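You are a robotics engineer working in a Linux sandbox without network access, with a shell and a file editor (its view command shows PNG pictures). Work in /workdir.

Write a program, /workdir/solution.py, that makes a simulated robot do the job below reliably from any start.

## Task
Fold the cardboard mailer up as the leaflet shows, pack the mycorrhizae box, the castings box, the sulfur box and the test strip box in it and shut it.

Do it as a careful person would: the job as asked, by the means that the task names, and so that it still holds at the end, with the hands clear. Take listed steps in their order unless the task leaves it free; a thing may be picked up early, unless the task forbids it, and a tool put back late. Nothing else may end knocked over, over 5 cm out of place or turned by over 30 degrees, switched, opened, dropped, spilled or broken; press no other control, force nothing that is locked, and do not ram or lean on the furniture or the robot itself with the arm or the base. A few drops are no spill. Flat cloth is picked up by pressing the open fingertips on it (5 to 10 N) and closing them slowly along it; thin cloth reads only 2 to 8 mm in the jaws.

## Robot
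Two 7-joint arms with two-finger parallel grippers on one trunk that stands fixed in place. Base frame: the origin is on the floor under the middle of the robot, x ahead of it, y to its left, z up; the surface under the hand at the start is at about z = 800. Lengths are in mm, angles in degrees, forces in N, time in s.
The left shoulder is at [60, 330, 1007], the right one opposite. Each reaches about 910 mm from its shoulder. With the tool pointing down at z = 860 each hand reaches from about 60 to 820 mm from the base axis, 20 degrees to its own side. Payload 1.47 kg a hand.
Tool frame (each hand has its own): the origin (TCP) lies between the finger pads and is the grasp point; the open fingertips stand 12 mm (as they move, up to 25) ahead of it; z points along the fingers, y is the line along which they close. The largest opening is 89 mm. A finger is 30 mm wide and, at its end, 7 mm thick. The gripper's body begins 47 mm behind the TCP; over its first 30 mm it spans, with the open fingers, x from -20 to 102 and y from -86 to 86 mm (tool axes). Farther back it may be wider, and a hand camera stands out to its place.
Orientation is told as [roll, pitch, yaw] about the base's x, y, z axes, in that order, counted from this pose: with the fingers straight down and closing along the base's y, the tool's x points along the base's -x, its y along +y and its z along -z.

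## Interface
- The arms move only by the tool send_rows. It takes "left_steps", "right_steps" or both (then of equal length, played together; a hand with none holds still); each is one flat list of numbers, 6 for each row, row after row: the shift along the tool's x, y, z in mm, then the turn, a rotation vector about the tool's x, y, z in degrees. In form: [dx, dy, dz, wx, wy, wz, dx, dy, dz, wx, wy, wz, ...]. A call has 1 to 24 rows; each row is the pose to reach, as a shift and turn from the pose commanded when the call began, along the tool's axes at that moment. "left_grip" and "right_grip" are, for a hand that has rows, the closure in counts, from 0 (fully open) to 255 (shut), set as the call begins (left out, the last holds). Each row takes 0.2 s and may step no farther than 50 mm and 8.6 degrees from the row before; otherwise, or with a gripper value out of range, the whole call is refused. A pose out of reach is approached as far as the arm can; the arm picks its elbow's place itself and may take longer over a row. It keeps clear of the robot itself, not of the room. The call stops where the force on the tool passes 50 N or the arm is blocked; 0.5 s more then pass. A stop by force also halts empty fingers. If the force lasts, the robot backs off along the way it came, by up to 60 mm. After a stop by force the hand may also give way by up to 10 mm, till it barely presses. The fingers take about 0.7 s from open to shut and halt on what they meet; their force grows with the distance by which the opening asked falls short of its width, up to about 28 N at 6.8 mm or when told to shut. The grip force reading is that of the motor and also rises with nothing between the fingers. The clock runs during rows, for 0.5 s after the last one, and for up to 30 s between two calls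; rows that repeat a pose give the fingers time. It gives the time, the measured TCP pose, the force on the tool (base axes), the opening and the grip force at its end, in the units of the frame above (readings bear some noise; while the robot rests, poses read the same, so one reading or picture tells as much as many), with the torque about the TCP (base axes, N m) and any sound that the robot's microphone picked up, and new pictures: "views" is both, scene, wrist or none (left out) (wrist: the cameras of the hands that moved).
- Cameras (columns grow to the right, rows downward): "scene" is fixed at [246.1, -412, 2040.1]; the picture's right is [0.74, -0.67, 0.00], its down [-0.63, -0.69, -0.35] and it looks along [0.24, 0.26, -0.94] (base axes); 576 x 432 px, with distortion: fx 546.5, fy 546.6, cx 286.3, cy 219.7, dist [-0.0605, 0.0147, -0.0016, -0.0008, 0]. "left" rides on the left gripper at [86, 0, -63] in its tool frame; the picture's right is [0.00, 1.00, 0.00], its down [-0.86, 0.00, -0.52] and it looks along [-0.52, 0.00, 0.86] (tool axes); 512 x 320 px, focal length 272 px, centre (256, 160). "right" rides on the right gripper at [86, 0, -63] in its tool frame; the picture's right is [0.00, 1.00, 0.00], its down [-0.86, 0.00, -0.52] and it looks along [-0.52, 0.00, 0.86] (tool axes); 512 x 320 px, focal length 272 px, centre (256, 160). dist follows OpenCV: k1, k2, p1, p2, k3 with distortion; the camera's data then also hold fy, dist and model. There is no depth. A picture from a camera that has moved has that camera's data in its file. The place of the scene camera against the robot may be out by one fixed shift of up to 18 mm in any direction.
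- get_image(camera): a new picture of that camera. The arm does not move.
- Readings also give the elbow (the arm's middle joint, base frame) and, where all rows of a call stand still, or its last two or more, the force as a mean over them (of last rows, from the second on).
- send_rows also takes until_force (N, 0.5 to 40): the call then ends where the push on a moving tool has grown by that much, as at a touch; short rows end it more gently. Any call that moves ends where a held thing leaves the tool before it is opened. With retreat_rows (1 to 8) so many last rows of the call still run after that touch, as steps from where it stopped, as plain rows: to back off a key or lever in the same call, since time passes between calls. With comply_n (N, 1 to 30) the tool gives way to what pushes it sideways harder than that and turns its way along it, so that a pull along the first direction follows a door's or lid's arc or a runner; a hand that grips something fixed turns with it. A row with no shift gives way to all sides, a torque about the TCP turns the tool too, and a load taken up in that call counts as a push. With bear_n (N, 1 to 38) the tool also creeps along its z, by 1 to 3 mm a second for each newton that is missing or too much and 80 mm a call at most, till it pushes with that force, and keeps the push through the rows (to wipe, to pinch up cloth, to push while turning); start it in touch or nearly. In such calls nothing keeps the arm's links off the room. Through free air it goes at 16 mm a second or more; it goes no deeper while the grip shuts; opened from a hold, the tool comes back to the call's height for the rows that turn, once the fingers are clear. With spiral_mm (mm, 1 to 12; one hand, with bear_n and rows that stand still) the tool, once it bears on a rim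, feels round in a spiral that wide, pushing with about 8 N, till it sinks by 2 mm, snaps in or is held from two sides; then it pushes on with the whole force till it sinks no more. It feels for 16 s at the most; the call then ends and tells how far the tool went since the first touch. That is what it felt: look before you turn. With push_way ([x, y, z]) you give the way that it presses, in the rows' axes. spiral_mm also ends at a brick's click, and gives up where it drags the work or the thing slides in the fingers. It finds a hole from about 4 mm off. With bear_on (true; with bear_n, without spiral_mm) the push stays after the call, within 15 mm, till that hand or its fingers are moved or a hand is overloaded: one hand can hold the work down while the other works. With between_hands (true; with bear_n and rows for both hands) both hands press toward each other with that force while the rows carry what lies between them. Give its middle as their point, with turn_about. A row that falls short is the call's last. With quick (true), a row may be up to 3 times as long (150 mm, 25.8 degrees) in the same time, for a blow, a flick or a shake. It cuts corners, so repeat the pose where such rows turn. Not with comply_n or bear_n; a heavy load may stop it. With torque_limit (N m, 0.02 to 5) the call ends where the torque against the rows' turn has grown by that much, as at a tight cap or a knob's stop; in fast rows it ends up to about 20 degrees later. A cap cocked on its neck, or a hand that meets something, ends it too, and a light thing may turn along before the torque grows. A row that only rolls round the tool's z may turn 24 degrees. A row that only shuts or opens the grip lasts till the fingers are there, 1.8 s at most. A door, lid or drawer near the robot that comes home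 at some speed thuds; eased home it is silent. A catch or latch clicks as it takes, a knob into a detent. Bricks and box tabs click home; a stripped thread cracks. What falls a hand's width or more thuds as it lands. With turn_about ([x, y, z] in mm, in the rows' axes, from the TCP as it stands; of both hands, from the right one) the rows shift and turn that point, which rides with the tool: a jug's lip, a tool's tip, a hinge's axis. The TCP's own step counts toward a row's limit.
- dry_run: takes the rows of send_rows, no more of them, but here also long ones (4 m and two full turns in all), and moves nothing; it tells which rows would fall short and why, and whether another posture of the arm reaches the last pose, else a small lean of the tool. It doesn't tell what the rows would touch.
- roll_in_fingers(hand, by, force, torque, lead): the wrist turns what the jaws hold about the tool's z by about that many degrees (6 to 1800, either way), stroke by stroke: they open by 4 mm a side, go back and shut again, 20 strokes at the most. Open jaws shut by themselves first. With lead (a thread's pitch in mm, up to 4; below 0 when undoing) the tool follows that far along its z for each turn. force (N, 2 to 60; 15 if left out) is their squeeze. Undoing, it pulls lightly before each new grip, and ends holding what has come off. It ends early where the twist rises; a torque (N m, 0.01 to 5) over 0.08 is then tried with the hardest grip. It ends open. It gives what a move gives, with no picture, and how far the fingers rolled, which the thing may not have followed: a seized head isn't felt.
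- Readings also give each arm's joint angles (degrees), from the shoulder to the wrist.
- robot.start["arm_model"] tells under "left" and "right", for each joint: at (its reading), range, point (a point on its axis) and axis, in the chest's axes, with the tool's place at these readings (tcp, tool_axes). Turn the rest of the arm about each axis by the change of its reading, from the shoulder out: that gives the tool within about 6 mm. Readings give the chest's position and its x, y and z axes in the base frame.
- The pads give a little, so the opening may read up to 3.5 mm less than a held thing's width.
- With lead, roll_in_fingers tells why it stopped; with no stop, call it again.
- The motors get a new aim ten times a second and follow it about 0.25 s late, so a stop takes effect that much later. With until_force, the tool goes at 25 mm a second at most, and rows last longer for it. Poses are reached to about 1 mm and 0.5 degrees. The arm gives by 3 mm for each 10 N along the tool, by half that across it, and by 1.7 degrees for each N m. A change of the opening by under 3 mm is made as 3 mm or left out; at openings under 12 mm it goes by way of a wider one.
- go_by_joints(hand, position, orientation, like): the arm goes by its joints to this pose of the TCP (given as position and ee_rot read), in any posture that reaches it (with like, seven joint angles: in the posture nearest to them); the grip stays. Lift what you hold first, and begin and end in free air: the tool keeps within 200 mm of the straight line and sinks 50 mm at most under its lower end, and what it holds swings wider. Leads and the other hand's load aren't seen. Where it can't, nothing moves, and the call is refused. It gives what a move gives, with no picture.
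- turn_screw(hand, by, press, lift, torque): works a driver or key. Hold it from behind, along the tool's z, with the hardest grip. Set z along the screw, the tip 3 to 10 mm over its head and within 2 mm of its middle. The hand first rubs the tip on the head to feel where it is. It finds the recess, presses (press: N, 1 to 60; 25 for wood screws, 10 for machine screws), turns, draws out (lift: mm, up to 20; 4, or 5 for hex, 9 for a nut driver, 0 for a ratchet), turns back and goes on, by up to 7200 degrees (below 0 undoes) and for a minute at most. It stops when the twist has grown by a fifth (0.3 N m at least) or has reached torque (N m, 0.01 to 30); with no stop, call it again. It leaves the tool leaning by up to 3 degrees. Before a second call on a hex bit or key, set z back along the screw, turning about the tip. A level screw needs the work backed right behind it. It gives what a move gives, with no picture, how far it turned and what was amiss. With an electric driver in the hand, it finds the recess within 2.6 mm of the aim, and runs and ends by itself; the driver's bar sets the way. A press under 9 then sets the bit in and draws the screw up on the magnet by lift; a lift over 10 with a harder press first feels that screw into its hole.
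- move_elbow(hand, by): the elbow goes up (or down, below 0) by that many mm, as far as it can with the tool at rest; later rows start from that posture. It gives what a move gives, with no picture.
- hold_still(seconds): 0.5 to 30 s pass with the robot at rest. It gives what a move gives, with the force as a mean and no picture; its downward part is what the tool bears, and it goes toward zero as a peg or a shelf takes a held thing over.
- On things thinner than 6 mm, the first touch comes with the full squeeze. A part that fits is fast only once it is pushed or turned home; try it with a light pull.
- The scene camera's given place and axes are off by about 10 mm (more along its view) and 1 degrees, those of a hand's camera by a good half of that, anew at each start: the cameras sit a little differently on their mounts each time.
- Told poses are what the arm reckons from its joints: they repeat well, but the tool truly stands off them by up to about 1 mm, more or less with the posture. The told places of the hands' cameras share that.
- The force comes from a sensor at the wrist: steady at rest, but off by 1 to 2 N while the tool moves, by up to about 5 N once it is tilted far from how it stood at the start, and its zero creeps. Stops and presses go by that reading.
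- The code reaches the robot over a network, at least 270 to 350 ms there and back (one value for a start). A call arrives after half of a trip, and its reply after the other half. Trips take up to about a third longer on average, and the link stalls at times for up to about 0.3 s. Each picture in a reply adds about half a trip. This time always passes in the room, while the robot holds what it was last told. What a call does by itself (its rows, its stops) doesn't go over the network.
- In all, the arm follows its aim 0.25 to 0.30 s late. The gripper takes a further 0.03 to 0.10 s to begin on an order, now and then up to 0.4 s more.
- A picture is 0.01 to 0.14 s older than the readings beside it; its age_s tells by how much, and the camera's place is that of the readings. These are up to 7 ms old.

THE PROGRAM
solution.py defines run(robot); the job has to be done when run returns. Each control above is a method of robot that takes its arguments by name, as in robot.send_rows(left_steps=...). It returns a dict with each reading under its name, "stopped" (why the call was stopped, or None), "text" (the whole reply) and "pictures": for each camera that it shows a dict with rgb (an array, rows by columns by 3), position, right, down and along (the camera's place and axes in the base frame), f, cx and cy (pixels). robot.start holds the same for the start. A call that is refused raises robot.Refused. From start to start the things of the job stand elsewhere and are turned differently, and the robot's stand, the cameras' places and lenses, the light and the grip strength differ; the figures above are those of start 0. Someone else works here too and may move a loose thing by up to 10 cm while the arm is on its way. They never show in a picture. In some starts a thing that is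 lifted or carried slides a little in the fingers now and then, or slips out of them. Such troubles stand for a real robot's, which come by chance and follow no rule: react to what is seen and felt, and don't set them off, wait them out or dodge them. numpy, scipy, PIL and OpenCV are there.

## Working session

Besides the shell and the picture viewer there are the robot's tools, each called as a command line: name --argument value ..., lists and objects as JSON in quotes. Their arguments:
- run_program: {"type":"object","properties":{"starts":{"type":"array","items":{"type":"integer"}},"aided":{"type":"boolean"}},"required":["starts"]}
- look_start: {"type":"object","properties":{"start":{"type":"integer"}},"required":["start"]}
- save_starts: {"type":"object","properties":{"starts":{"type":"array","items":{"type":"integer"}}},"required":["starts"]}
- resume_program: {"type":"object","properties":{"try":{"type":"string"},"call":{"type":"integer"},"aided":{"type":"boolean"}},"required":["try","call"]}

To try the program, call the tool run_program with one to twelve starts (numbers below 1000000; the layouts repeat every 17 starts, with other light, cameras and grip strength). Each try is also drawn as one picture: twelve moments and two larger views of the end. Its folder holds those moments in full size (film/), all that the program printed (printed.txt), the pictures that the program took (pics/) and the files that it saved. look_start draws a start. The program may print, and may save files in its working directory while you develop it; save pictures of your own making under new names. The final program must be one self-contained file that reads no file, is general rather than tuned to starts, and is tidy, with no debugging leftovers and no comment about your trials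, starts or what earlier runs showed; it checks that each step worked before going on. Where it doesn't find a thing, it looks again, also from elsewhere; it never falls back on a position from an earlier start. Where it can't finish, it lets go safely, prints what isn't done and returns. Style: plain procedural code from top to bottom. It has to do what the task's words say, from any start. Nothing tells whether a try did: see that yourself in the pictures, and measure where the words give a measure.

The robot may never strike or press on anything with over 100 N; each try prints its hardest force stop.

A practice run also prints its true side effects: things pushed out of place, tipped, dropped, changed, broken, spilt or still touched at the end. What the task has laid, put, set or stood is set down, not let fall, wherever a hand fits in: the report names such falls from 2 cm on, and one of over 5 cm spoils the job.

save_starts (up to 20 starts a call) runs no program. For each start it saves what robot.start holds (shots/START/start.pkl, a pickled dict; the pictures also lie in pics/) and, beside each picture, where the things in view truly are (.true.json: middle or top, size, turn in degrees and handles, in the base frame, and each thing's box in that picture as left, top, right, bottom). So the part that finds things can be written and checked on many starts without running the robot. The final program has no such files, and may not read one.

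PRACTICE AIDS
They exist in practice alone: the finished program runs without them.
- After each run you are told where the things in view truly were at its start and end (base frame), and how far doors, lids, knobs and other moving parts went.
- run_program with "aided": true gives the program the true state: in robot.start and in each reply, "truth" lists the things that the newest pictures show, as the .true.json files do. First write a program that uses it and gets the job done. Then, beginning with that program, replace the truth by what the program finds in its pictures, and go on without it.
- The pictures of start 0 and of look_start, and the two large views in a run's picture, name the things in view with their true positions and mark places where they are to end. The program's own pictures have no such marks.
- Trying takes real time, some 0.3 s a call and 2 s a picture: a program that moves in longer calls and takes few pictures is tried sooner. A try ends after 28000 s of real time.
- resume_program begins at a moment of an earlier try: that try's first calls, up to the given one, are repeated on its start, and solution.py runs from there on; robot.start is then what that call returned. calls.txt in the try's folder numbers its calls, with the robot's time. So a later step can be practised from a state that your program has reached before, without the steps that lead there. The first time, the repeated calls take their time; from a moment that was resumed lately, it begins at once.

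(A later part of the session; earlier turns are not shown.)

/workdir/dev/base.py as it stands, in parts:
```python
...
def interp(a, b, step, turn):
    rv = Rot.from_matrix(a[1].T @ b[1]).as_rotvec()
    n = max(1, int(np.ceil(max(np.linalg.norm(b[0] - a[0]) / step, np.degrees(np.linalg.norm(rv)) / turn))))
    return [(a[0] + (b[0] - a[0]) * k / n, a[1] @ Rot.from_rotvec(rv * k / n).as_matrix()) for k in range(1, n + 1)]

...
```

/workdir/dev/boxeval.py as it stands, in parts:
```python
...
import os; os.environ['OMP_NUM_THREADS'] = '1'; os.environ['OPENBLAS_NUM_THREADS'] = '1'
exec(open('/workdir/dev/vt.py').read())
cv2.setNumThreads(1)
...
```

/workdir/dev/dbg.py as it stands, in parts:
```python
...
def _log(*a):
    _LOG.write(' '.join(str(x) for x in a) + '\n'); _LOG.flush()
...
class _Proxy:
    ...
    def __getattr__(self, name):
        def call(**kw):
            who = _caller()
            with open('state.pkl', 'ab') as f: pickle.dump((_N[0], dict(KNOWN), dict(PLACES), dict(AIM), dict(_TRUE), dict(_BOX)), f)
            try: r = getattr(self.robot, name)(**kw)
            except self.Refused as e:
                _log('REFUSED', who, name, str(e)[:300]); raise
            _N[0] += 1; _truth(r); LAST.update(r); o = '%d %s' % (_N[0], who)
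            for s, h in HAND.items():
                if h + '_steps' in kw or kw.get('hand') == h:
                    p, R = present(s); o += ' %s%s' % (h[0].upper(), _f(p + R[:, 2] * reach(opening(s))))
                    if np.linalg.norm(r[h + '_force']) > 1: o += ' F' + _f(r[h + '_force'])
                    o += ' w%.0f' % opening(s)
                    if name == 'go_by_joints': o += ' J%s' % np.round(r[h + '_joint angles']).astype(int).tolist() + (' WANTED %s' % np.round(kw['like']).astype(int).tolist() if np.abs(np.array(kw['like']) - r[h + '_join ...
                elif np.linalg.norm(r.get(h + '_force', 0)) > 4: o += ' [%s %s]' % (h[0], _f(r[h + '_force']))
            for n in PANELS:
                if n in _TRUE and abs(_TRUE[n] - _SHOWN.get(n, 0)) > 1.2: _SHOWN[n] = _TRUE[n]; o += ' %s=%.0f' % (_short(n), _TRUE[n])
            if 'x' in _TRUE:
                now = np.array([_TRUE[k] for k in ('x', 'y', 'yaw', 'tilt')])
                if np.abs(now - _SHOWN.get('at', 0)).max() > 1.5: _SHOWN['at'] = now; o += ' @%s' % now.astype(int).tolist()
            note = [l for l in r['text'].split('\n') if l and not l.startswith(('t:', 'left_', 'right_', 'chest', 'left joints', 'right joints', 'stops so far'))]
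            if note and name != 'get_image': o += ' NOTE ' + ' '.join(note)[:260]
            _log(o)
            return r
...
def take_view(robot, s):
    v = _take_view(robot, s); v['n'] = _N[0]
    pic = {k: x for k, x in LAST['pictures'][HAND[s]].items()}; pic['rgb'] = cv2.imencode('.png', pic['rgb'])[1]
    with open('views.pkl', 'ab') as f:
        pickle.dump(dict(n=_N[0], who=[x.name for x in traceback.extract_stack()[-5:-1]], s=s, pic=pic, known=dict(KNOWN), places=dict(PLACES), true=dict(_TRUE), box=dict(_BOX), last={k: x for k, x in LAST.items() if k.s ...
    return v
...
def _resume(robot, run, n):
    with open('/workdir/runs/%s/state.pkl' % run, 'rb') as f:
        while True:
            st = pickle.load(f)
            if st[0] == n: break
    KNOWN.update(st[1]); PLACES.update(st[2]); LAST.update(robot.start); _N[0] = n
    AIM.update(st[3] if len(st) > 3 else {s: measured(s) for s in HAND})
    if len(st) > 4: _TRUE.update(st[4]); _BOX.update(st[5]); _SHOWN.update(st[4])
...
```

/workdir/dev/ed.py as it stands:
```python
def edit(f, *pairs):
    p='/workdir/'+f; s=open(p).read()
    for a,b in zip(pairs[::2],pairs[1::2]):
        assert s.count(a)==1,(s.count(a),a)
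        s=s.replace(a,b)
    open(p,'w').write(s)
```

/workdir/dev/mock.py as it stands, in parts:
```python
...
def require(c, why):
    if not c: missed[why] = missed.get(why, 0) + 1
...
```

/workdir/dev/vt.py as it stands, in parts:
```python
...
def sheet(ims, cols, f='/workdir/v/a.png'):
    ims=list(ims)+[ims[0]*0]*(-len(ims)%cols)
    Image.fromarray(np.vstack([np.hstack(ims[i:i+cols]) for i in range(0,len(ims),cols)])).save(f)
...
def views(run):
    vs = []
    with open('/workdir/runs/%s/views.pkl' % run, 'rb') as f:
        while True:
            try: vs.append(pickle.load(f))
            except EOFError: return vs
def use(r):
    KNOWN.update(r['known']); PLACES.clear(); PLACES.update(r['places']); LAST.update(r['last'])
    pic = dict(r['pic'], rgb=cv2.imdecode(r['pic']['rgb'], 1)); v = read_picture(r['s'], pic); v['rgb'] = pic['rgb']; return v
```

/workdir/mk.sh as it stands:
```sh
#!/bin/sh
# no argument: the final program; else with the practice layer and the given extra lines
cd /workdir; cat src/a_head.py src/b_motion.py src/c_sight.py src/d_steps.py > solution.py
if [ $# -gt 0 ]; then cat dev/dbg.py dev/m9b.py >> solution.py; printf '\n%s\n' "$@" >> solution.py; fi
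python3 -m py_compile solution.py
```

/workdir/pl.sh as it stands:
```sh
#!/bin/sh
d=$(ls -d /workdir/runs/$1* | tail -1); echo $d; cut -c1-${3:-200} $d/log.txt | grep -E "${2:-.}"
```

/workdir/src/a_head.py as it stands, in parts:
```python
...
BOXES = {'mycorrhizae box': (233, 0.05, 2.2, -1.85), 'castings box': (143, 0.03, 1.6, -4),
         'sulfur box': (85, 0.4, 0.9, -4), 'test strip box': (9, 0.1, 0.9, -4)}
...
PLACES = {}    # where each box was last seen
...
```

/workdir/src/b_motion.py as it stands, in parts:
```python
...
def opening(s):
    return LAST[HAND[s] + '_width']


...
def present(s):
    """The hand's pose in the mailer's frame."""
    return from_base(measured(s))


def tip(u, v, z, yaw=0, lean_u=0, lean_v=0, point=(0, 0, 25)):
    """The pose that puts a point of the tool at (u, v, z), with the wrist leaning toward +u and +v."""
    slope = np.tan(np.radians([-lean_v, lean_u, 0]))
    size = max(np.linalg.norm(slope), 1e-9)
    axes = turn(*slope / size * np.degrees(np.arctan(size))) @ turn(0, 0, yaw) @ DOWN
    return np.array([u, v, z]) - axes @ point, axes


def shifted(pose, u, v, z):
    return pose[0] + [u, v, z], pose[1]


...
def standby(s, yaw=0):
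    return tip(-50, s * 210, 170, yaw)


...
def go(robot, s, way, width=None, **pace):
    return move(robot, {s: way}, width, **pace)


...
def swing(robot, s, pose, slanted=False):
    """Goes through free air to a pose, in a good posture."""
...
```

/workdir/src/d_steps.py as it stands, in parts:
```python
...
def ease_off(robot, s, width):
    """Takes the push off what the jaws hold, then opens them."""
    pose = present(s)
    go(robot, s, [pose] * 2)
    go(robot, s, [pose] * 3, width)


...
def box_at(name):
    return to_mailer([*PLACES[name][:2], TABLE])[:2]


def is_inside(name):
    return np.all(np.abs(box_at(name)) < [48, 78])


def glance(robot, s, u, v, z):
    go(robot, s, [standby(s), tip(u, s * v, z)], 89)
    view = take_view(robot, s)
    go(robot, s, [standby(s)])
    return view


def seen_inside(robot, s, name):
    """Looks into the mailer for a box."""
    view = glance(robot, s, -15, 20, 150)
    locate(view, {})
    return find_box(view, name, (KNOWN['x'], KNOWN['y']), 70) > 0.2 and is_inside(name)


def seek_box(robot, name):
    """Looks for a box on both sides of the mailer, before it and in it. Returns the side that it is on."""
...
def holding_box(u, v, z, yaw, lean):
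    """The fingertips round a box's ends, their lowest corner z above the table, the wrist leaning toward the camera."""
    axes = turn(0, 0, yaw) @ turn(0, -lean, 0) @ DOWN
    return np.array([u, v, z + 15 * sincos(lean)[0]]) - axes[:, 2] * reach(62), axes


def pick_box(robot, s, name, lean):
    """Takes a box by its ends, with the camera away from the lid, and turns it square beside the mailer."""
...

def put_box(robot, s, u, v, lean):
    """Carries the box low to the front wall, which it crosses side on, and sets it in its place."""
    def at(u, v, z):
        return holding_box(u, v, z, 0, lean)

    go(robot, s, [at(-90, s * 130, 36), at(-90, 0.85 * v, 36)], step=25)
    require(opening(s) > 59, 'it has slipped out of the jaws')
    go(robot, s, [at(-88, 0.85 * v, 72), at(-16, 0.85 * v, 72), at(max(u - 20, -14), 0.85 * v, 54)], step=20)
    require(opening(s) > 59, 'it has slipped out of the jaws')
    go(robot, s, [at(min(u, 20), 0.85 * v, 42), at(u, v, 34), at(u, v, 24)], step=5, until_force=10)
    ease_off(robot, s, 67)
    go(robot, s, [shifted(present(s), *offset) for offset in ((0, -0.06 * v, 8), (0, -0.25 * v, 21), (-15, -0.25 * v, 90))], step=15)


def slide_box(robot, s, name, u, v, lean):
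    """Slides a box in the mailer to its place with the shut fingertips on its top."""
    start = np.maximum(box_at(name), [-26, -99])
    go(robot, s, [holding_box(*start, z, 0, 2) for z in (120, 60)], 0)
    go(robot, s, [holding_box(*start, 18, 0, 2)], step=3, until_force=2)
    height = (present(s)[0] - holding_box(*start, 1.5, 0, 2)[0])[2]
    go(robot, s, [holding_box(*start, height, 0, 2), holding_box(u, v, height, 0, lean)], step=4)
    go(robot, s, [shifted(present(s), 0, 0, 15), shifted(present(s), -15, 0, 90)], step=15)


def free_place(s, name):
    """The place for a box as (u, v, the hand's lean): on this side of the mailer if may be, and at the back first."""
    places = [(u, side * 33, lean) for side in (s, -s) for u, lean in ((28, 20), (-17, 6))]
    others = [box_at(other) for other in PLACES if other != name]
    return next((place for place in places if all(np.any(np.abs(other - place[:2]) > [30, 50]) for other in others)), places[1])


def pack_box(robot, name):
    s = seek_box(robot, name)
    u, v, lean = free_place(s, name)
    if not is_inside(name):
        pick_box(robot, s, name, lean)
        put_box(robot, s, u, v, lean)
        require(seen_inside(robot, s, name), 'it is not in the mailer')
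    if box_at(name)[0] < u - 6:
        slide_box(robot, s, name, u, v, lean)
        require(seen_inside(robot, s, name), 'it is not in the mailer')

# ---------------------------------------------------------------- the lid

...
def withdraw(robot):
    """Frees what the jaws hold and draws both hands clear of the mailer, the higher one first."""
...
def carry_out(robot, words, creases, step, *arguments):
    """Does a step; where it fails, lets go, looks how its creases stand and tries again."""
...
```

```bash
cd /workdir && ./pl.sh 077_start0 '.' 170 | grep -vE "ease_off|withdraw|glance|swing"
```

```text
/workdir/runs/077_start0
   BOX myco 0.93 at (-115,262) err (1.1,-0.5,-0.3) z 810.0 tilt 0
240 pick_box:905 L(-114,258,123) F(-1.1,-0.6,0.2) w88
241 pick_box:908
   BOX myco 0.72 at (-116,263) err (0.4,0.8,0.2) z 810.0 tilt 0
242 pick_box:910 L(-115,260,78) F(-0.9,-0.8,0.2) w88
243 pick_box:908
   BOX myco 0.87 at (-115,262) err (0.7,-0.2,-1.2) z 810.0 tilt 0
244 pick_box:910 L(-115,260,49) F(-1.4,-0.9,0.3) w75
245 pick_box:911 L(-114,261,16) w75
246 pick_box:913 L(-116,262,13) F(-0.8,-0.7,0.4) w61
247 pick_box:915 L(-84,239,45) w61
248 run:1216 L(-90,28,40) F(-1.1,-0.7,0.2) w61
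249 run:1216 L(-59,28,77) w61
250 run:1216 L(-61,28,78) F(-1.0,-0.4,0.4) w69
DROPPED mycorrhizae box -60
257 lift:258 L(-101,28,187) w82
== pack the mycorrhizae box t=639
   BOX myco 0.82 at (-96,31) err (1.2,-1.9,1.4) z 810.0 tilt 180
263 pick_box:905 L(-100,30,122) F(-0.8,-0.4,0.5) w88
264 pick_box:908
   BOX myco 0.95 at (-96,32) err (1.5,-0.4,0.1) z 810.0 tilt 180
265 pick_box:910 L(-99,33,79) w88
266 pick_box:908
   BOX myco 0.92 at (-96,32) err (1.5,-0.3,-0.4) z 810.0 tilt 180
267 pick_box:910 L(-97,33,49) F(-0.7,-0.6,0.7) w75
268 pick_box:911 L(-97,32,16) w75
269 pick_box:913 L(-95,31,14) F(-0.8,-0.9,2.9) w61
270 pick_box:915 L(-85,241,45) w61
271 put_box:924 L(-90,27,42) F(-0.9,-0.3,0.4) w61
272 put_box:926 L(8.6,29,58) w61
273 put_box:928 L(28,33,28) w61
276 put_box:930 L(12,24,120) F(-1.1,-0.6,0.1) w66
   SEEN True 0.97 err (1.2,-0.5,-0.4) lrim=91/80 llin=88/99
   BOX myco 0.93 at (29,33) err (3.9,0.4,0.1) z 813.0 tilt 180
   BOX cast 1.00 at (11,252) err (0.9,-1.1,0.2) z 810.0 tilt 0
283 pick_box:905 L(11,252,120) F(-1.1,-0.4,-0.1) w88
284 pick_box:908
   BOX cast 0.99 at (11,252) err (0.7,-0.5,0.5) z 810.0 tilt 0
285 pick_box:910 L(12,250,76) w88
286 pick_box:908
   BOX cast 0.99 at (11,252) err (0.5,-0.3,0.2) z 810.0 tilt 0
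287 pick_box:910 L(10,252,45) w75
288 pick_box:911 L(11,251,13) F(-0.9,-0.6,0.5) w75
289 pick_box:913 L(11,252,9.3) F(-0.7,-0.6,0.4) w61
290 pick_box:915 L(-85,241,42) F(-1.0,-0.1,0.4) w61
291 run:1216 L(-90,27,37) F(-0.9,-0.5,-0.1) w61
292 run:1216 L(-43,28,74) w61
293 run:1216 L(-44,28,74) w69
DROPPED castings box -44
300 lift:258 L(-56,28,190) w82
== pack the castings box t=718
   BOX cast 0.27 at (-10,7.7) err (1.2,-21,0.5) z 813.0 tilt 180
   SEEN True 0.97 err (1.3,-0.4,-0.4) lrim=91/80 llin=88/99
   BOX cast 0.91 at (-10,29) err (3.6,0.4,1.5) z 813.0 tilt 180
   BOX sulf 0.85 at (-56,-292) err (0.8,0.9,-0.5) z 810.0 tilt 0
312 pick_box:905 R(-55,-290,124) F(-0.8,-0.7,-0.8) w88
313 pick_box:908
   BOX sulf 0.67 at (-56,-294) err (0.4,-0.6,0.6) z 810.0 tilt 0
314 pick_box:910 R(-57,-290,78) F(-0.6,-1.2,-0.3) w88
315 pick_box:908
   BOX sulf 0.56 at (-56,-294) err (0.4,-0.3,0.3) z 810.0 tilt 0
316 pick_box:910 R(-56,-292,48) F(-0.7,-1.1,-0.4) w75
317 pick_box:911 R(-56,-292,16) F(-1.0,-1.0,-0.3) w75
318 pick_box:913 R(-56,-294,13) F(-1.1,-1.4,-0.4) w61
319 pick_box:915 R(-85,-240,45) F(-0.2,-0.6,-1.0) w61
320 run:1216 R(-89,-28,41) F(-0.8,-0.7,-0.5) w61
321 run:1216 R(-27,-29,77) F(-0.9,-0.8,-0.9) w61
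322 run:1216 R(-29,-28,78) w68
DROPPED sulfur box -28
329 lift:258 R(-69,-28,187) w82
== pack the sulfur box t=770
   BOX sulf 0.39 at (-21,-28) err (8.6,3.7,-16) z 823.0 tilt 20
   SEEN True 0.99 err (0.7,0.4,-0.5) lrim=90/80 llin=88/99
   BOX sulf 0.56 at (-21,-30) err (8.4,2.8,-11) z 823.0 tilt 20
338 slide_box:936 R(-20,-30,56) F(-0.5,-1.2,-0.2) w0
339 slide_box:937 R(-21,-29,37) F(-0.7,-1.2,0.5) w0 NOTE stopped in row 9 (right hand): the force on the tool changed by as much as was asked; the commanded pose now lies
340 slide_box:939 R(29,-33,41) w0
341 slide_box:940 R(15,-33,131) w0
   SEEN True 0.98 err (0.9,0.5,-0.6) lrim=90/80 llin=88/99
   BOX sulf 0.59 at (-9.3,-30) err (7.8,2.8,-8.9) z 823.0 tilt 19
   BOX test 1.00 at (74,-295) err (-0.9,1.7,0.2) z 810.0 tilt 0
348 pick_box:905 R(76,-292,124) F(-0.8,-1.6,0.1) w89
349 pick_box:908
   BOX test 0.72 at (75,-297) err (-0.3,-0.7,0.1) z 810.0 tilt 0
350 pick_box:910 R(76,-294,79) F(-0.3,-1.0,-0.5) w89
351 pick_box:908
   BOX test 0.79 at (75,-296) err (0,0.3,-0.1) z 810.0 tilt 0
352 pick_box:910 R(76,-296,48) F(-0.7,-1.1,-0.7) w76
353 pick_box:911 R(75,-294,17) F(-0.7,-1.1,-0.6) w76
354 pick_box:913 R(76,-297,13) F(-0.9,-1.0,-0.2) w61
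355 pick_box:915 R(-85,-240,44) w61
356 run:1216 R(-90,-28,41) w61
357 run:1216 R(-52,-28,77) F(-0.6,-0.5,-0.7) w61
358 run:1216 R(-54,-29,79) w69
DROPPED test strip box -53
365 lift:258 R(-93,-28,187) w82
== pack the test strip box t=839
   BOX test 0.41 at (-13,13) err (44,37,53) z 864.0 tilt 0
   SEEN True 0.82 err (1.0,0.3,-0.6) lrim=90/80 llin=88/99
   BOX test 0.44 at (-63,-36) err (-11,-6.3,-1.4) z 864.0 tilt 0
   BOX test not found
   SEEN True 0.03 err (1.4,-0.2,-0.4) lrim=90/80 llin=88/99
   BOX test 0.37 at (-41,-19) err (13,7.4,-88) z 864.0 tilt 0
380 slide_box:936 R(-27,-19,56) F(-0.2,-1.2,-0.2) w0 LID=-1 @[469, -11, -9, 0]
381 slide_box:937 R(-27,-19,24) F(-0.2,-1.5,0.4) w0 NOTE stopped in row 13 (right hand): the force on the tool changed by as much as was asked; the commanded pose now lie
382 slide_box:939 R(30,-33,28) F(-1.9,-1.0,2.9) w0 @[475, -15, -6, 0]
383 slide_box:940 R(15,-32,117) F(-0.6,-1.0,-0.4) w0
   SEEN True 0.98 err (1.0,1.1,-0.1) lrim=89/80 llin=88/99
   BOX test 0.46 at (-34,-40) err (0.9,-5.9,-7.5) z 832.0 tilt 75
END F=89 B=90 LID=-2 TUCK=-0 lfe=89 rfe=89 lbe=89 rbe=89 lwg=0 rwg=-1 lw=90 rw=90 lrim=80 rrim=93 llin=99 rlin=86 {'myco': '(29,32,13,180)', 'cast': '(-9.2,29,13,180)', '
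```

View /workdir/runs/077_start0/film.png

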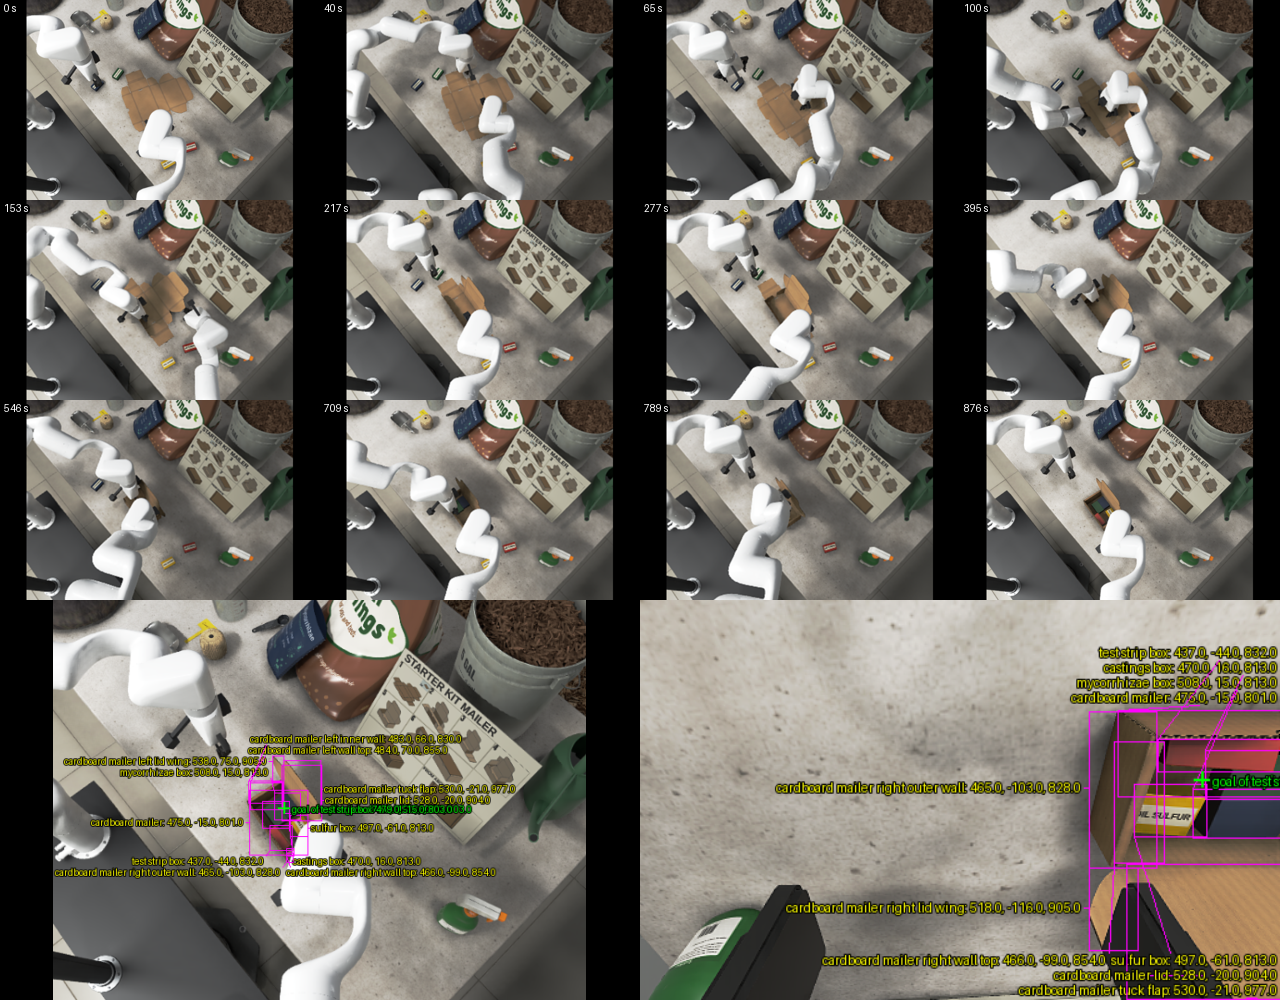

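```bash
cd /workdir && cat > /tmp/e.py <<'E'
s = open('src/d_steps.py').read()
a, b = s.index('def put_box'), s.index('# ---------------------------------------------------------------- the lid')
s = s[:a] + '''def put_box(robot, s, u, v, lean):
    """Carries the box low to the front wall, which it crosses side on, and sets it in its place."""
    def at(u, z):
        return holding_box(u, v, z, 0, lean)

    for way in ([holding_box(-90, s * 130, 36, 0, lean), at(-90, 36)], [at(-88, 72), at(-16, 72), at(max(u - 20, -14), 54)]):
        go(robot, s, way, step=22)
        require(opening(s) > 59, 'it has slipped out of the jaws')
    go(robot, s, [at(min(u, 20), 42), at(u, 34), at(u, 24)], step=5, until_force=10)
    require(opening(s) > 59, 'it has slipped out of the jaws')
    ease_off(robot, s, 67)
    go(robot, s, [shifted(present(s), *offset) for offset in ((0, -0.06 * v, 8), (0, -0.25 * v, 21), (-15, -0.25 * v, 90))], step=15)


def slide_box(robot, s, name, u, v, lean):
    """Slides a box in the mailer to its place with the shut fingertips on its top."""
    start, side = box_at(name)
    start = np.clip(start - 3, -31, u)

    def on_top(u, v, z):
        return holding_box(u, v, z, 0, np.interp(u, [-31, 28], [0, 20]))

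    go(robot, s, [on_top(start, side, 120), on_top(start, side, 70)], 0)
    go(robot, s, [on_top(start, side, 18)], step=4, until_force=3)
    height = (present(s)[0] - on_top(start, side, 0)[0])[2]
    go(robot, s, [on_top(start, side, height)] * 3 + [on_top(u + 2, 1.1 * v, height)] * 2, step=4, bear_n=5)
    go(robot, s, [shifted(present(s), 0, 0, 15), shifted(present(s), -15, 0, 100)], step=15)


def free_place(s, name):
    """The place for a box as (u, v, the hand's lean): on this side of the mailer if may be, and at the back first."""
    places = [(u, side * 33, lean) for side in (s, -s) for u, lean in ((28, 20), (-17, 6))]
    others = [box_at(other) for other in PLACES if other != name]
    return next((place for place in places if all(np.any(np.abs(other - place[:2]) > [30, 50]) for other in others)), places[1])


def pack_box(robot, name):
    s = seek_box(robot, name)
    u, v, lean = free_place(s, name)
    if is_inside(name):
        slide_box(robot, s, name, u, v, lean)
    else:
        pick_box(robot, s, name, lean)
        put_box(robot, s, u, v, lean)
    require(seen_inside(robot, s, name), 'it is not in the mailer')
    require(box_at(name)[0] > u - 8, 'it lies short of its place')


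''' + s[b:]
open('src/d_steps.py', 'w').write(s)
E
python3 /tmp/e.py && ./mk.sh && python3 dev/mock.py
cat > /tmp/x1.py <<'E'
def _drop(robot, name, ud, z=72):
    s = seek_box(robot, name); u, v, lean = free_place(s, name)
    pick_box(robot, s, name, lean)
    at = lambda u, v, z: holding_box(u, v, z, 0, lean)
    go(robot, s, [at(-90, s * 130, 36), at(-90, v, 36)], step=25)
    go(robot, s, [at(-88, v, 72), at(ud, v, z)], step=20)
    go(robot, s, [at(ud, v, z)] * 3, 70)
    _log('DROPPED', name, ud)
    withdraw(robot)
def _exp(robot):
    _resume(robot, _RUN, _CALL)
    for name, ud in zip(BOXES, _UD):
        if ud is not None: _drop(robot, name, ud)
        carry_out(robot, 'pack the ' + name, [], pack_box, name)
_main = _exp
E
./mk.sh "$(cat /tmp/x1.py)" "_RUN, _CALL, _UD = '074_start0', 236, (-30, -44, -40, -31)"
```

```text
The mailer is folded, packed and shut.
calls 368 t 959 {'the hand finds nothing to press on': 10}
```

resume_program --try "074_start0" --call 236 --aided true

```text
start 0: the program ran to its end; ended at 905 s after 166 calls; force stops 0; side effects: castings box was let fall 4 cm into its place; test strip box was let fall 5 cm into its place; picture: runs/078_start0/film.png
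truly, at the start (base frame, mm): cardboard mailer middle [520.0, 11.0, 801.0], turned -109.0 degrees; mycorrhizae box middle [391.0, 261.0, 810.0], turned 11.0 degrees; cardboard mailer inside top [524.0, 9.0, 803.0], turned -109.0 degrees; castings box middle [515.0, 240.0, 810.0], turned 17.0 degrees; sulfur box middle [397.0, -297.0, 810.0], turned -13.0 degrees; test strip box middle [527.0, -312.0, 810.0], turned -25.0 degrees; cardboard mailer right inner wall middle [462.0, -153.0, 801.0], turned to -0.0 degrees (shut 90.0, open 0.0); cardboard mailer right wall top middle [472.0, -126.0, 801.0], turned to -0.0 degrees (shut 90.0, open 0.0); cardboard mailer right outer wall middle [482.0, -98.0, 801.0], turned to -0.0 degrees (shut 90.0, open 0.0); cardboard mailer right front ear middle [412.0, -65.0, 801.0], turned to -0.0 degrees (shut 90.0, open 0.0); cardboard mailer right back ear middle [557.0, -116.0, 801.0], turned to 0.0 degrees (shut 90.0, open 0.0); cardboard mailer left front ear middle [483.0, 137.0, 801.0], turned to -0.0 degrees (shut 90.0, open 0.0); cardboard mailer front wall middle [446.0, 36.0, 801.0], turned to 0.0 degrees (shut 90.0, open 0.0); cardboard mailer right lid wing middle [634.0, -132.0, 801.0], turned to 0.0 degrees (shut 90.0, open 0.0); small spray bottle middle [620.0, -485.0, 912.0], turned 110.0 degrees; cardboard mailer left outer wall middle [558.0, 119.0, 801.0], turned to -0.0 degrees (shut 90.0, open 0.0)
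truly, at the end (base frame, mm): cardboard mailer middle [480.0, -10.0, 801.0], turned -95.0 degrees; mycorrhizae box middle [508.0, 22.0, 813.0], turned -92.0 degrees; cardboard mailer inside top [484.0, -11.0, 803.0], turned -95.0 degrees; castings box middle [468.0, 25.0, 822.0], turned -92.0 degrees; sulfur box middle [502.0, -50.0, 813.0], turned 74.0 degrees; test strip box middle [467.0, -42.0, 822.0], turned 74.0 degrees; cardboard mailer right lid wing middle [521.0, -111.0, 905.0], turned to -1.0 degrees (shut 90.0, open 0.0); cardboard mailer left lid wing middle [539.0, 80.0, 905.0], turned to 0.1 degrees (shut 90.0, open 0.0); cardboard mailer right wall top middle [472.0, -95.0, 854.0], turned to 93.3 degrees (shut 90.0, open 0.0); cardboard mailer left wall top middle [488.0, 74.0, 855.0], turned to 80.3 degrees (shut 90.0, open 0.0); cardboard mailer right outer wall middle [471.0, -99.0, 828.0], turned to 89.5 degrees (shut 90.0, open 0.0); cardboard mailer left outer wall middle [488.0, 78.0, 828.0], turned to 89.5 degrees (shut 90.0, open 0.0); cardboard mailer left inner wall middle [487.0, 71.0, 830.0], turned to 98.8 degrees (shut 90.0, open 0.0); cardboard mailer right inner wall middle [472.0, -92.0, 828.0], turned to 85.9 degrees (shut 90.0, open 0.0); cardboard mailer tuck flap middle [529.0, -15.0, 977.0], turned to 0.0 degrees (shut 90.0, open 0.0); cardboard mailer lid middle [530.0, -15.0, 904.0], turned to 0.5 degrees (shut 90.0, open 0.0)
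truly, parts that move: cardboard mailer right inner wall turns from 90 (shut) to 0 (open) degrees: -0 at the start, -0 to 85.9 on the way, 85.9 at the end; cardboard mailer right wall top turns from 90 (shut) to 0 (open) degrees: -0 at the start, -0 to 93.3 on the way, 93.3 at the end; cardboard mailer right outer wall turns from 90 (shut) to 0 (open) degrees: -0 at the start, -0 to 89.5 on the way, 89.5 at the end; cardboard mailer right front ear turns from 90 (shut) to 0 (open) degrees: -0 at the start, -0 to -0 on the way, -0 at the end; cardboard mailer right back ear turns from 90 (shut) to 0 (open) degrees: 0 at the start, 0 to 0 on the way, 0 at the end; cardboard mailer left front ear turns from 90 (shut) to 0 (open) degrees: -0 at the start, -0 to -0 on the way, -0 at the end; cardboard mailer front wall turns from 90 (shut) to 0 (open) degrees: 0 at the start, 0 to 90.5 on the way, 90.4 at the end; cardboard mailer right lid wing turns from 90 (shut) to 0 (open) degrees: 0 at the start, -1 to 0 on the way, -1 at the end
The left hand is not clear: a place is out of reach
Could not pack the sulfur box: it lies short of its place
```

```bash
cd /workdir && ./pl.sh 078_start0 '.' 190 | grep -E "==|!!|DROP|slide|SEEN|BOX|reach|END" | grep -vE "err \([-0-9.,]*\) z 810"; grep -B8 "not clear" runs/078_start0/log.txt | cut -c1-330; python3 - <<'E'
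exec(open('/workdir/dev/vt.py').read())
vs=[r for r in views('078_start0') if 'seen_inside' in r['who']]
ims=[]
for r in vs:
    im=use(r)['rgb'][30:220,130:390].copy(); im=cv2.resize((255*(im/255.)**0.6).astype('u1'),None,fx=1.5,fy=1.5); cv2.putText(im,str(r['n']),(5,20),0,0.7,(255,0,0),2); ims.append(im)
sheet(ims,4)
E
```

```text
DROPPED mycorrhizae box -30
== pack the mycorrhizae box t=638
   BOX myco not found
   SEEN True 0.98 err (1.4,-0.7,-0.3) lrim=91/80 llin=88/99
   BOX myco 0.74 at (-26,31) err (5.5,2.0,-2.5) z 813.0 tilt 0
266 slide_box:941 L(-29,31,65) F(-0.7,-0.4,0.7) w0
267 slide_box:942 L(-29,32,23) w0 NOTE stopped in row 13 (left hand): the force on the tool changed by as much as was asked; the commanded pose now lies on the row's line, as far along as th
268 slide_box:944 L(32,37,28) F(-1.5,-0.3,2.7) w0
269 slide_box:945 L(17,36,127) w0
   SEEN True 0.95 err (0.9,-0.9,-0.3) lrim=91/80 llin=88/99
   BOX myco 0.84 at (24,35) err (2.9,0.3,0.0) z 813.0 tilt 0
276 pick_box:905 L(-79,233,147) w89 NOTE left hand out of reach, approached as far as the arm can: row 2 (row 2: joint 1, 7 at its end (1 is at the shoulder); short by 12.0 mm and 1.0 degree
DROPPED castings box -44
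295 withdraw:1083 L(-56,240,189) w82 NOTE left hand out of reach, approached as far as the arm can: row 6 (row 6: joint 1, 7 at its end (1 is at the shoulder); short by 21.0 mm and 1.0 degre
296 withdraw:1083 L(-63,244,186) w82 NOTE left hand out of reach, approached as far as the arm can: row 1 (row 1: joint 1, 7 at its end (1 is at the shoulder); short by 22.0 mm and 1.0 degre
!! The left hand is not clear: a place is out of reach
== pack the castings box t=708
   BOX cast 0.36 at (-8.1,9.2) err (7.6,-24,-1.9) z 822.0 tilt 145
   SEEN True 0.98 err (0.9,-0.7,-0.4) lrim=90/80 llin=88/99
   BOX cast 0.80 at (-14,32) err (4.3,-0.4,0.0) z 822.0 tilt 145
303 slide_box:941 L(-17,32,67) F(-0.9,-0.6,0.0) w0
304 slide_box:942 L(-17,33,38) F(-1.2,0,1.6) w0 NOTE stopped in row 9 (left hand): the force on the tool changed by as much as was asked; the commanded pose now lies on the row's line, as fa
305 slide_box:944 L(-14,34,38) F(-2.1,-1.2,3.7) w0
306 slide_box:945 L(-30,34,135) F(-1.1,-0.2,-0.4) w0
   SEEN True 0.98 err (0.8,-0.6,-0.5) lrim=90/80 llin=88/99
   BOX cast 0.80 at (-13,33) err (3.2,-1.5,-0.7) z 822.0 tilt 148
DROPPED sulfur box -40
== pack the sulfur box t=776
   BOX sulf 0.20 at (-18,-12) err (20,19,-29) z 822.0 tilt 90
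   SEEN True 0.98 err (1.0,1.3,-0.5) lrim=90/80 llin=88/99
   BOX sulf 0.52 at (-32,-31) err (3.8,2.5,-0.2) z 822.0 tilt 90
339 slide_box:941 R(-31,-31,66) F(-0.5,-0.9,-0.5) w0
340 slide_box:942 R(-32,-32,41) F(-0.1,-1.2,0.3) w0 NOTE stopped in row 8 (right hand): the force on the tool changed by as much as was asked; the commanded pose now lies on the row's line, 
341 slide_box:944 R(31,-36,46) w0
342 slide_box:945 R(16,-36,147) w0
   SEEN True 0.93 err (0.8,1.3,-0.5) lrim=90/80 llin=88/99
   BOX sulf 0.82 at (18,-37) err (2.3,0.9,-0.8) z 813.0 tilt 180
!! Could not pack the sulfur box: it lies short of its place
   BOX sulf 0.67 at (20,-31) err (5.1,6.2,0.6) z 813.0 tilt 180
   SEEN True 0.99 err (0.8,1.0,-0.5) lrim=89/80 llin=88/99
   BOX sulf 0.87 at (19,-37) err (2.9,0.7,-0.2) z 813.0 tilt 180
360 slide_box:941 R(17,-37,70) F(-0.5,-1.0,-0.1) w0
361 slide_box:942 R(17,-36,27) F(0,-1.0,0.6) w0 NOTE stopped in row 13 (right hand): the force on the tool changed by as much as was asked; the commanded pose now lies on the row's line, as 
362 slide_box:944 R(31,-36,29) F(-2.1,0,2.7) w0
363 slide_box:945 R(16,-37,127) w0
   SEEN True 0.99 err (0.9,1.0,-0.4) lrim=89/80 llin=88/99
   BOX sulf 1.00 at (27,-37) err (2.1,0.6,0.3) z 813.0 tilt 180
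DROPPED test strip box -31
== pack the test strip box t=883
   BOX test 0.57 at (6.5,-8.3) err (20,23,13) z 823.0 tilt 141
   SEEN True 0.99 err (1.0,0.8,-0.3) lrim=89/80 llin=88/99
   BOX test 0.49 at (-6.5,-35) err (4.2,-2.7,0.5) z 823.0 tilt 141
396 slide_box:941 R(-16,-35,68) F(-0.8,-1.0,-0.2) w0
397 slide_box:942 R(-15,-35,41) F(0.1,-1.4,0.9) w0 NOTE stopped in row 9 (right hand): the force on the tool changed by as much as was asked; the commanded pose now lies on the row's line, a
398 slide_box:944 R(-16,-35,41) F(-2.5,-0.4,5.3) w0
399 slide_box:945 R(-33,-35,138) F(-0.2,-1.5,-0.5) w0
   SEEN True 0.97 err (1.1,-0.3,-0.3) lrim=89/80 llin=88/99
   BOX test 0.41 at (-6.1,-28) err (5.4,4.5,1.2) z 822.0 tilt 143
END F=90 B=90 LID=0 TUCK=0 lfe=89 rfe=89 lbe=89 rbe=89 lwg=0 rwg=-1 lw=90 rw=90 lrim=80 rrim=93 llin=99 rlin=86 {'myco': '(24,35,13,0.0)', 'cast': '(-16,34,22,148)', 'sulf': '(25,-38,13,180)
289 ease_off:775 R(-52,-209,172) F(-0.5,-1.1,-0.4) w49
290 withdraw:1083 R(-79,-260,172) F(-0.6,-1.0,-0.1) w49
291 swing:247 R(-50,-209,172) F(-0.8,-1.2,-0.7) w49 J[67, -28, -42, 132, -20, 71, -139]
292 ease_off:774 L(-44,33,76) w70
293 ease_off:775 L(-44,33,80) w82
294 lift:258 L(-56,33,189) F(-1.1,-0.3,0.3) w82
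295 withdraw:1083 L(-56,240,189) w82 NOTE left hand out of reach, approached as far as the arm can: row 6 (row 6: joint 1, 7 at its end (1 is at the shoulder); short by 21.0 mm and 1.0 degrees)
296 withdraw:1083 L(-63,244,186) w82 NOTE left hand out of reach, approached as far as the arm can: row 1 (row 1: joint 1, 7 at its end (1 is at the shoulder); short by 22.0 mm and 1.0 degrees)
!! The left hand is not clear: a place is out of reach
```

View /workdir/v/a.png

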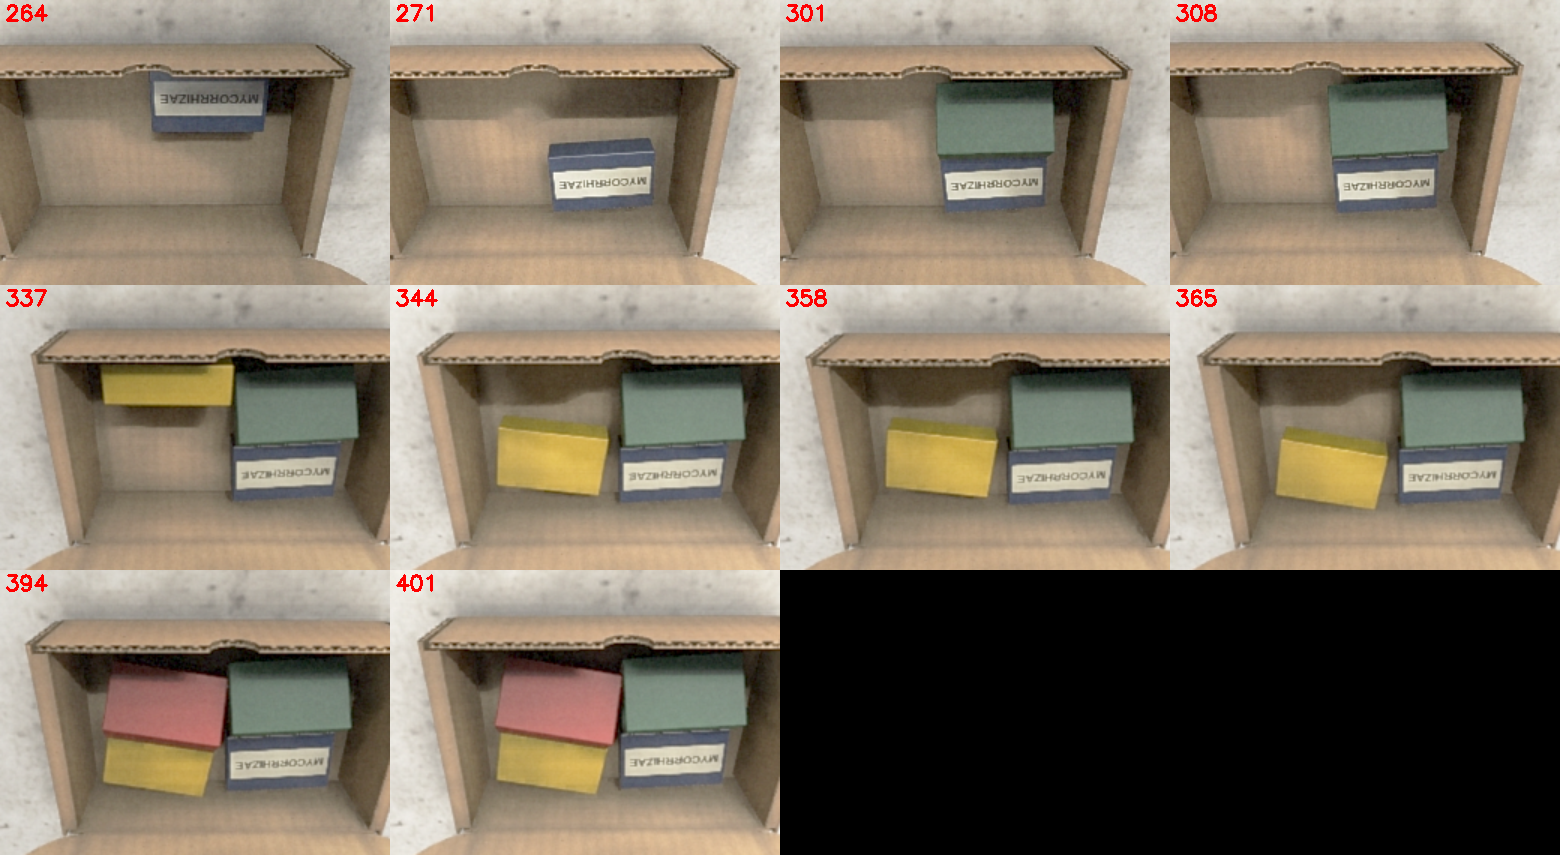

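```bash
cd /workdir && cat > /tmp/e.py <<'E'
exec(open('/workdir/dev/ed.py').read())
edit('src/d_steps.py',
"""    go(robot, s, [standby(s), tip(u, s * v, z)], 89)
    view = take_view(robot, s)
    go(robot, s, [standby(s)])
    return view
""",
"""    go(robot, s, [standby(s), tip(u, s * v, z)], 89)
    view = take_view(robot, s)
    go(robot, s, [standby(s)])
    swing(robot, s, standby(s))
    return view
""",
"[at(-88, 72), at(-16, 72),", "[at(-88, 70), at(-18, 70),")
edit('dev/dbg.py',
"""                elif np.linalg.norm(r.get(h + '_force', 0)) > 4""",
"""                    elif np.abs(np.array(r[h + '_joint angles'])[[0, 2, 4, 6]]).max() > 162: o += ' JLIM%s' % np.round(r[h + '_joint angles']).astype(int).tolist()
                elif np.linalg.norm(r.get(h + '_force', 0)) > 4""")
E
python3 /tmp/e.py && ./mk.sh '_HELP = False' && python3 dev/mock.py
```

```text
!! The mailer is folded, packed and shut.
The mailer is folded, packed and shut.
calls 376 t 990 {'the hand finds nothing to press on': 10}
```

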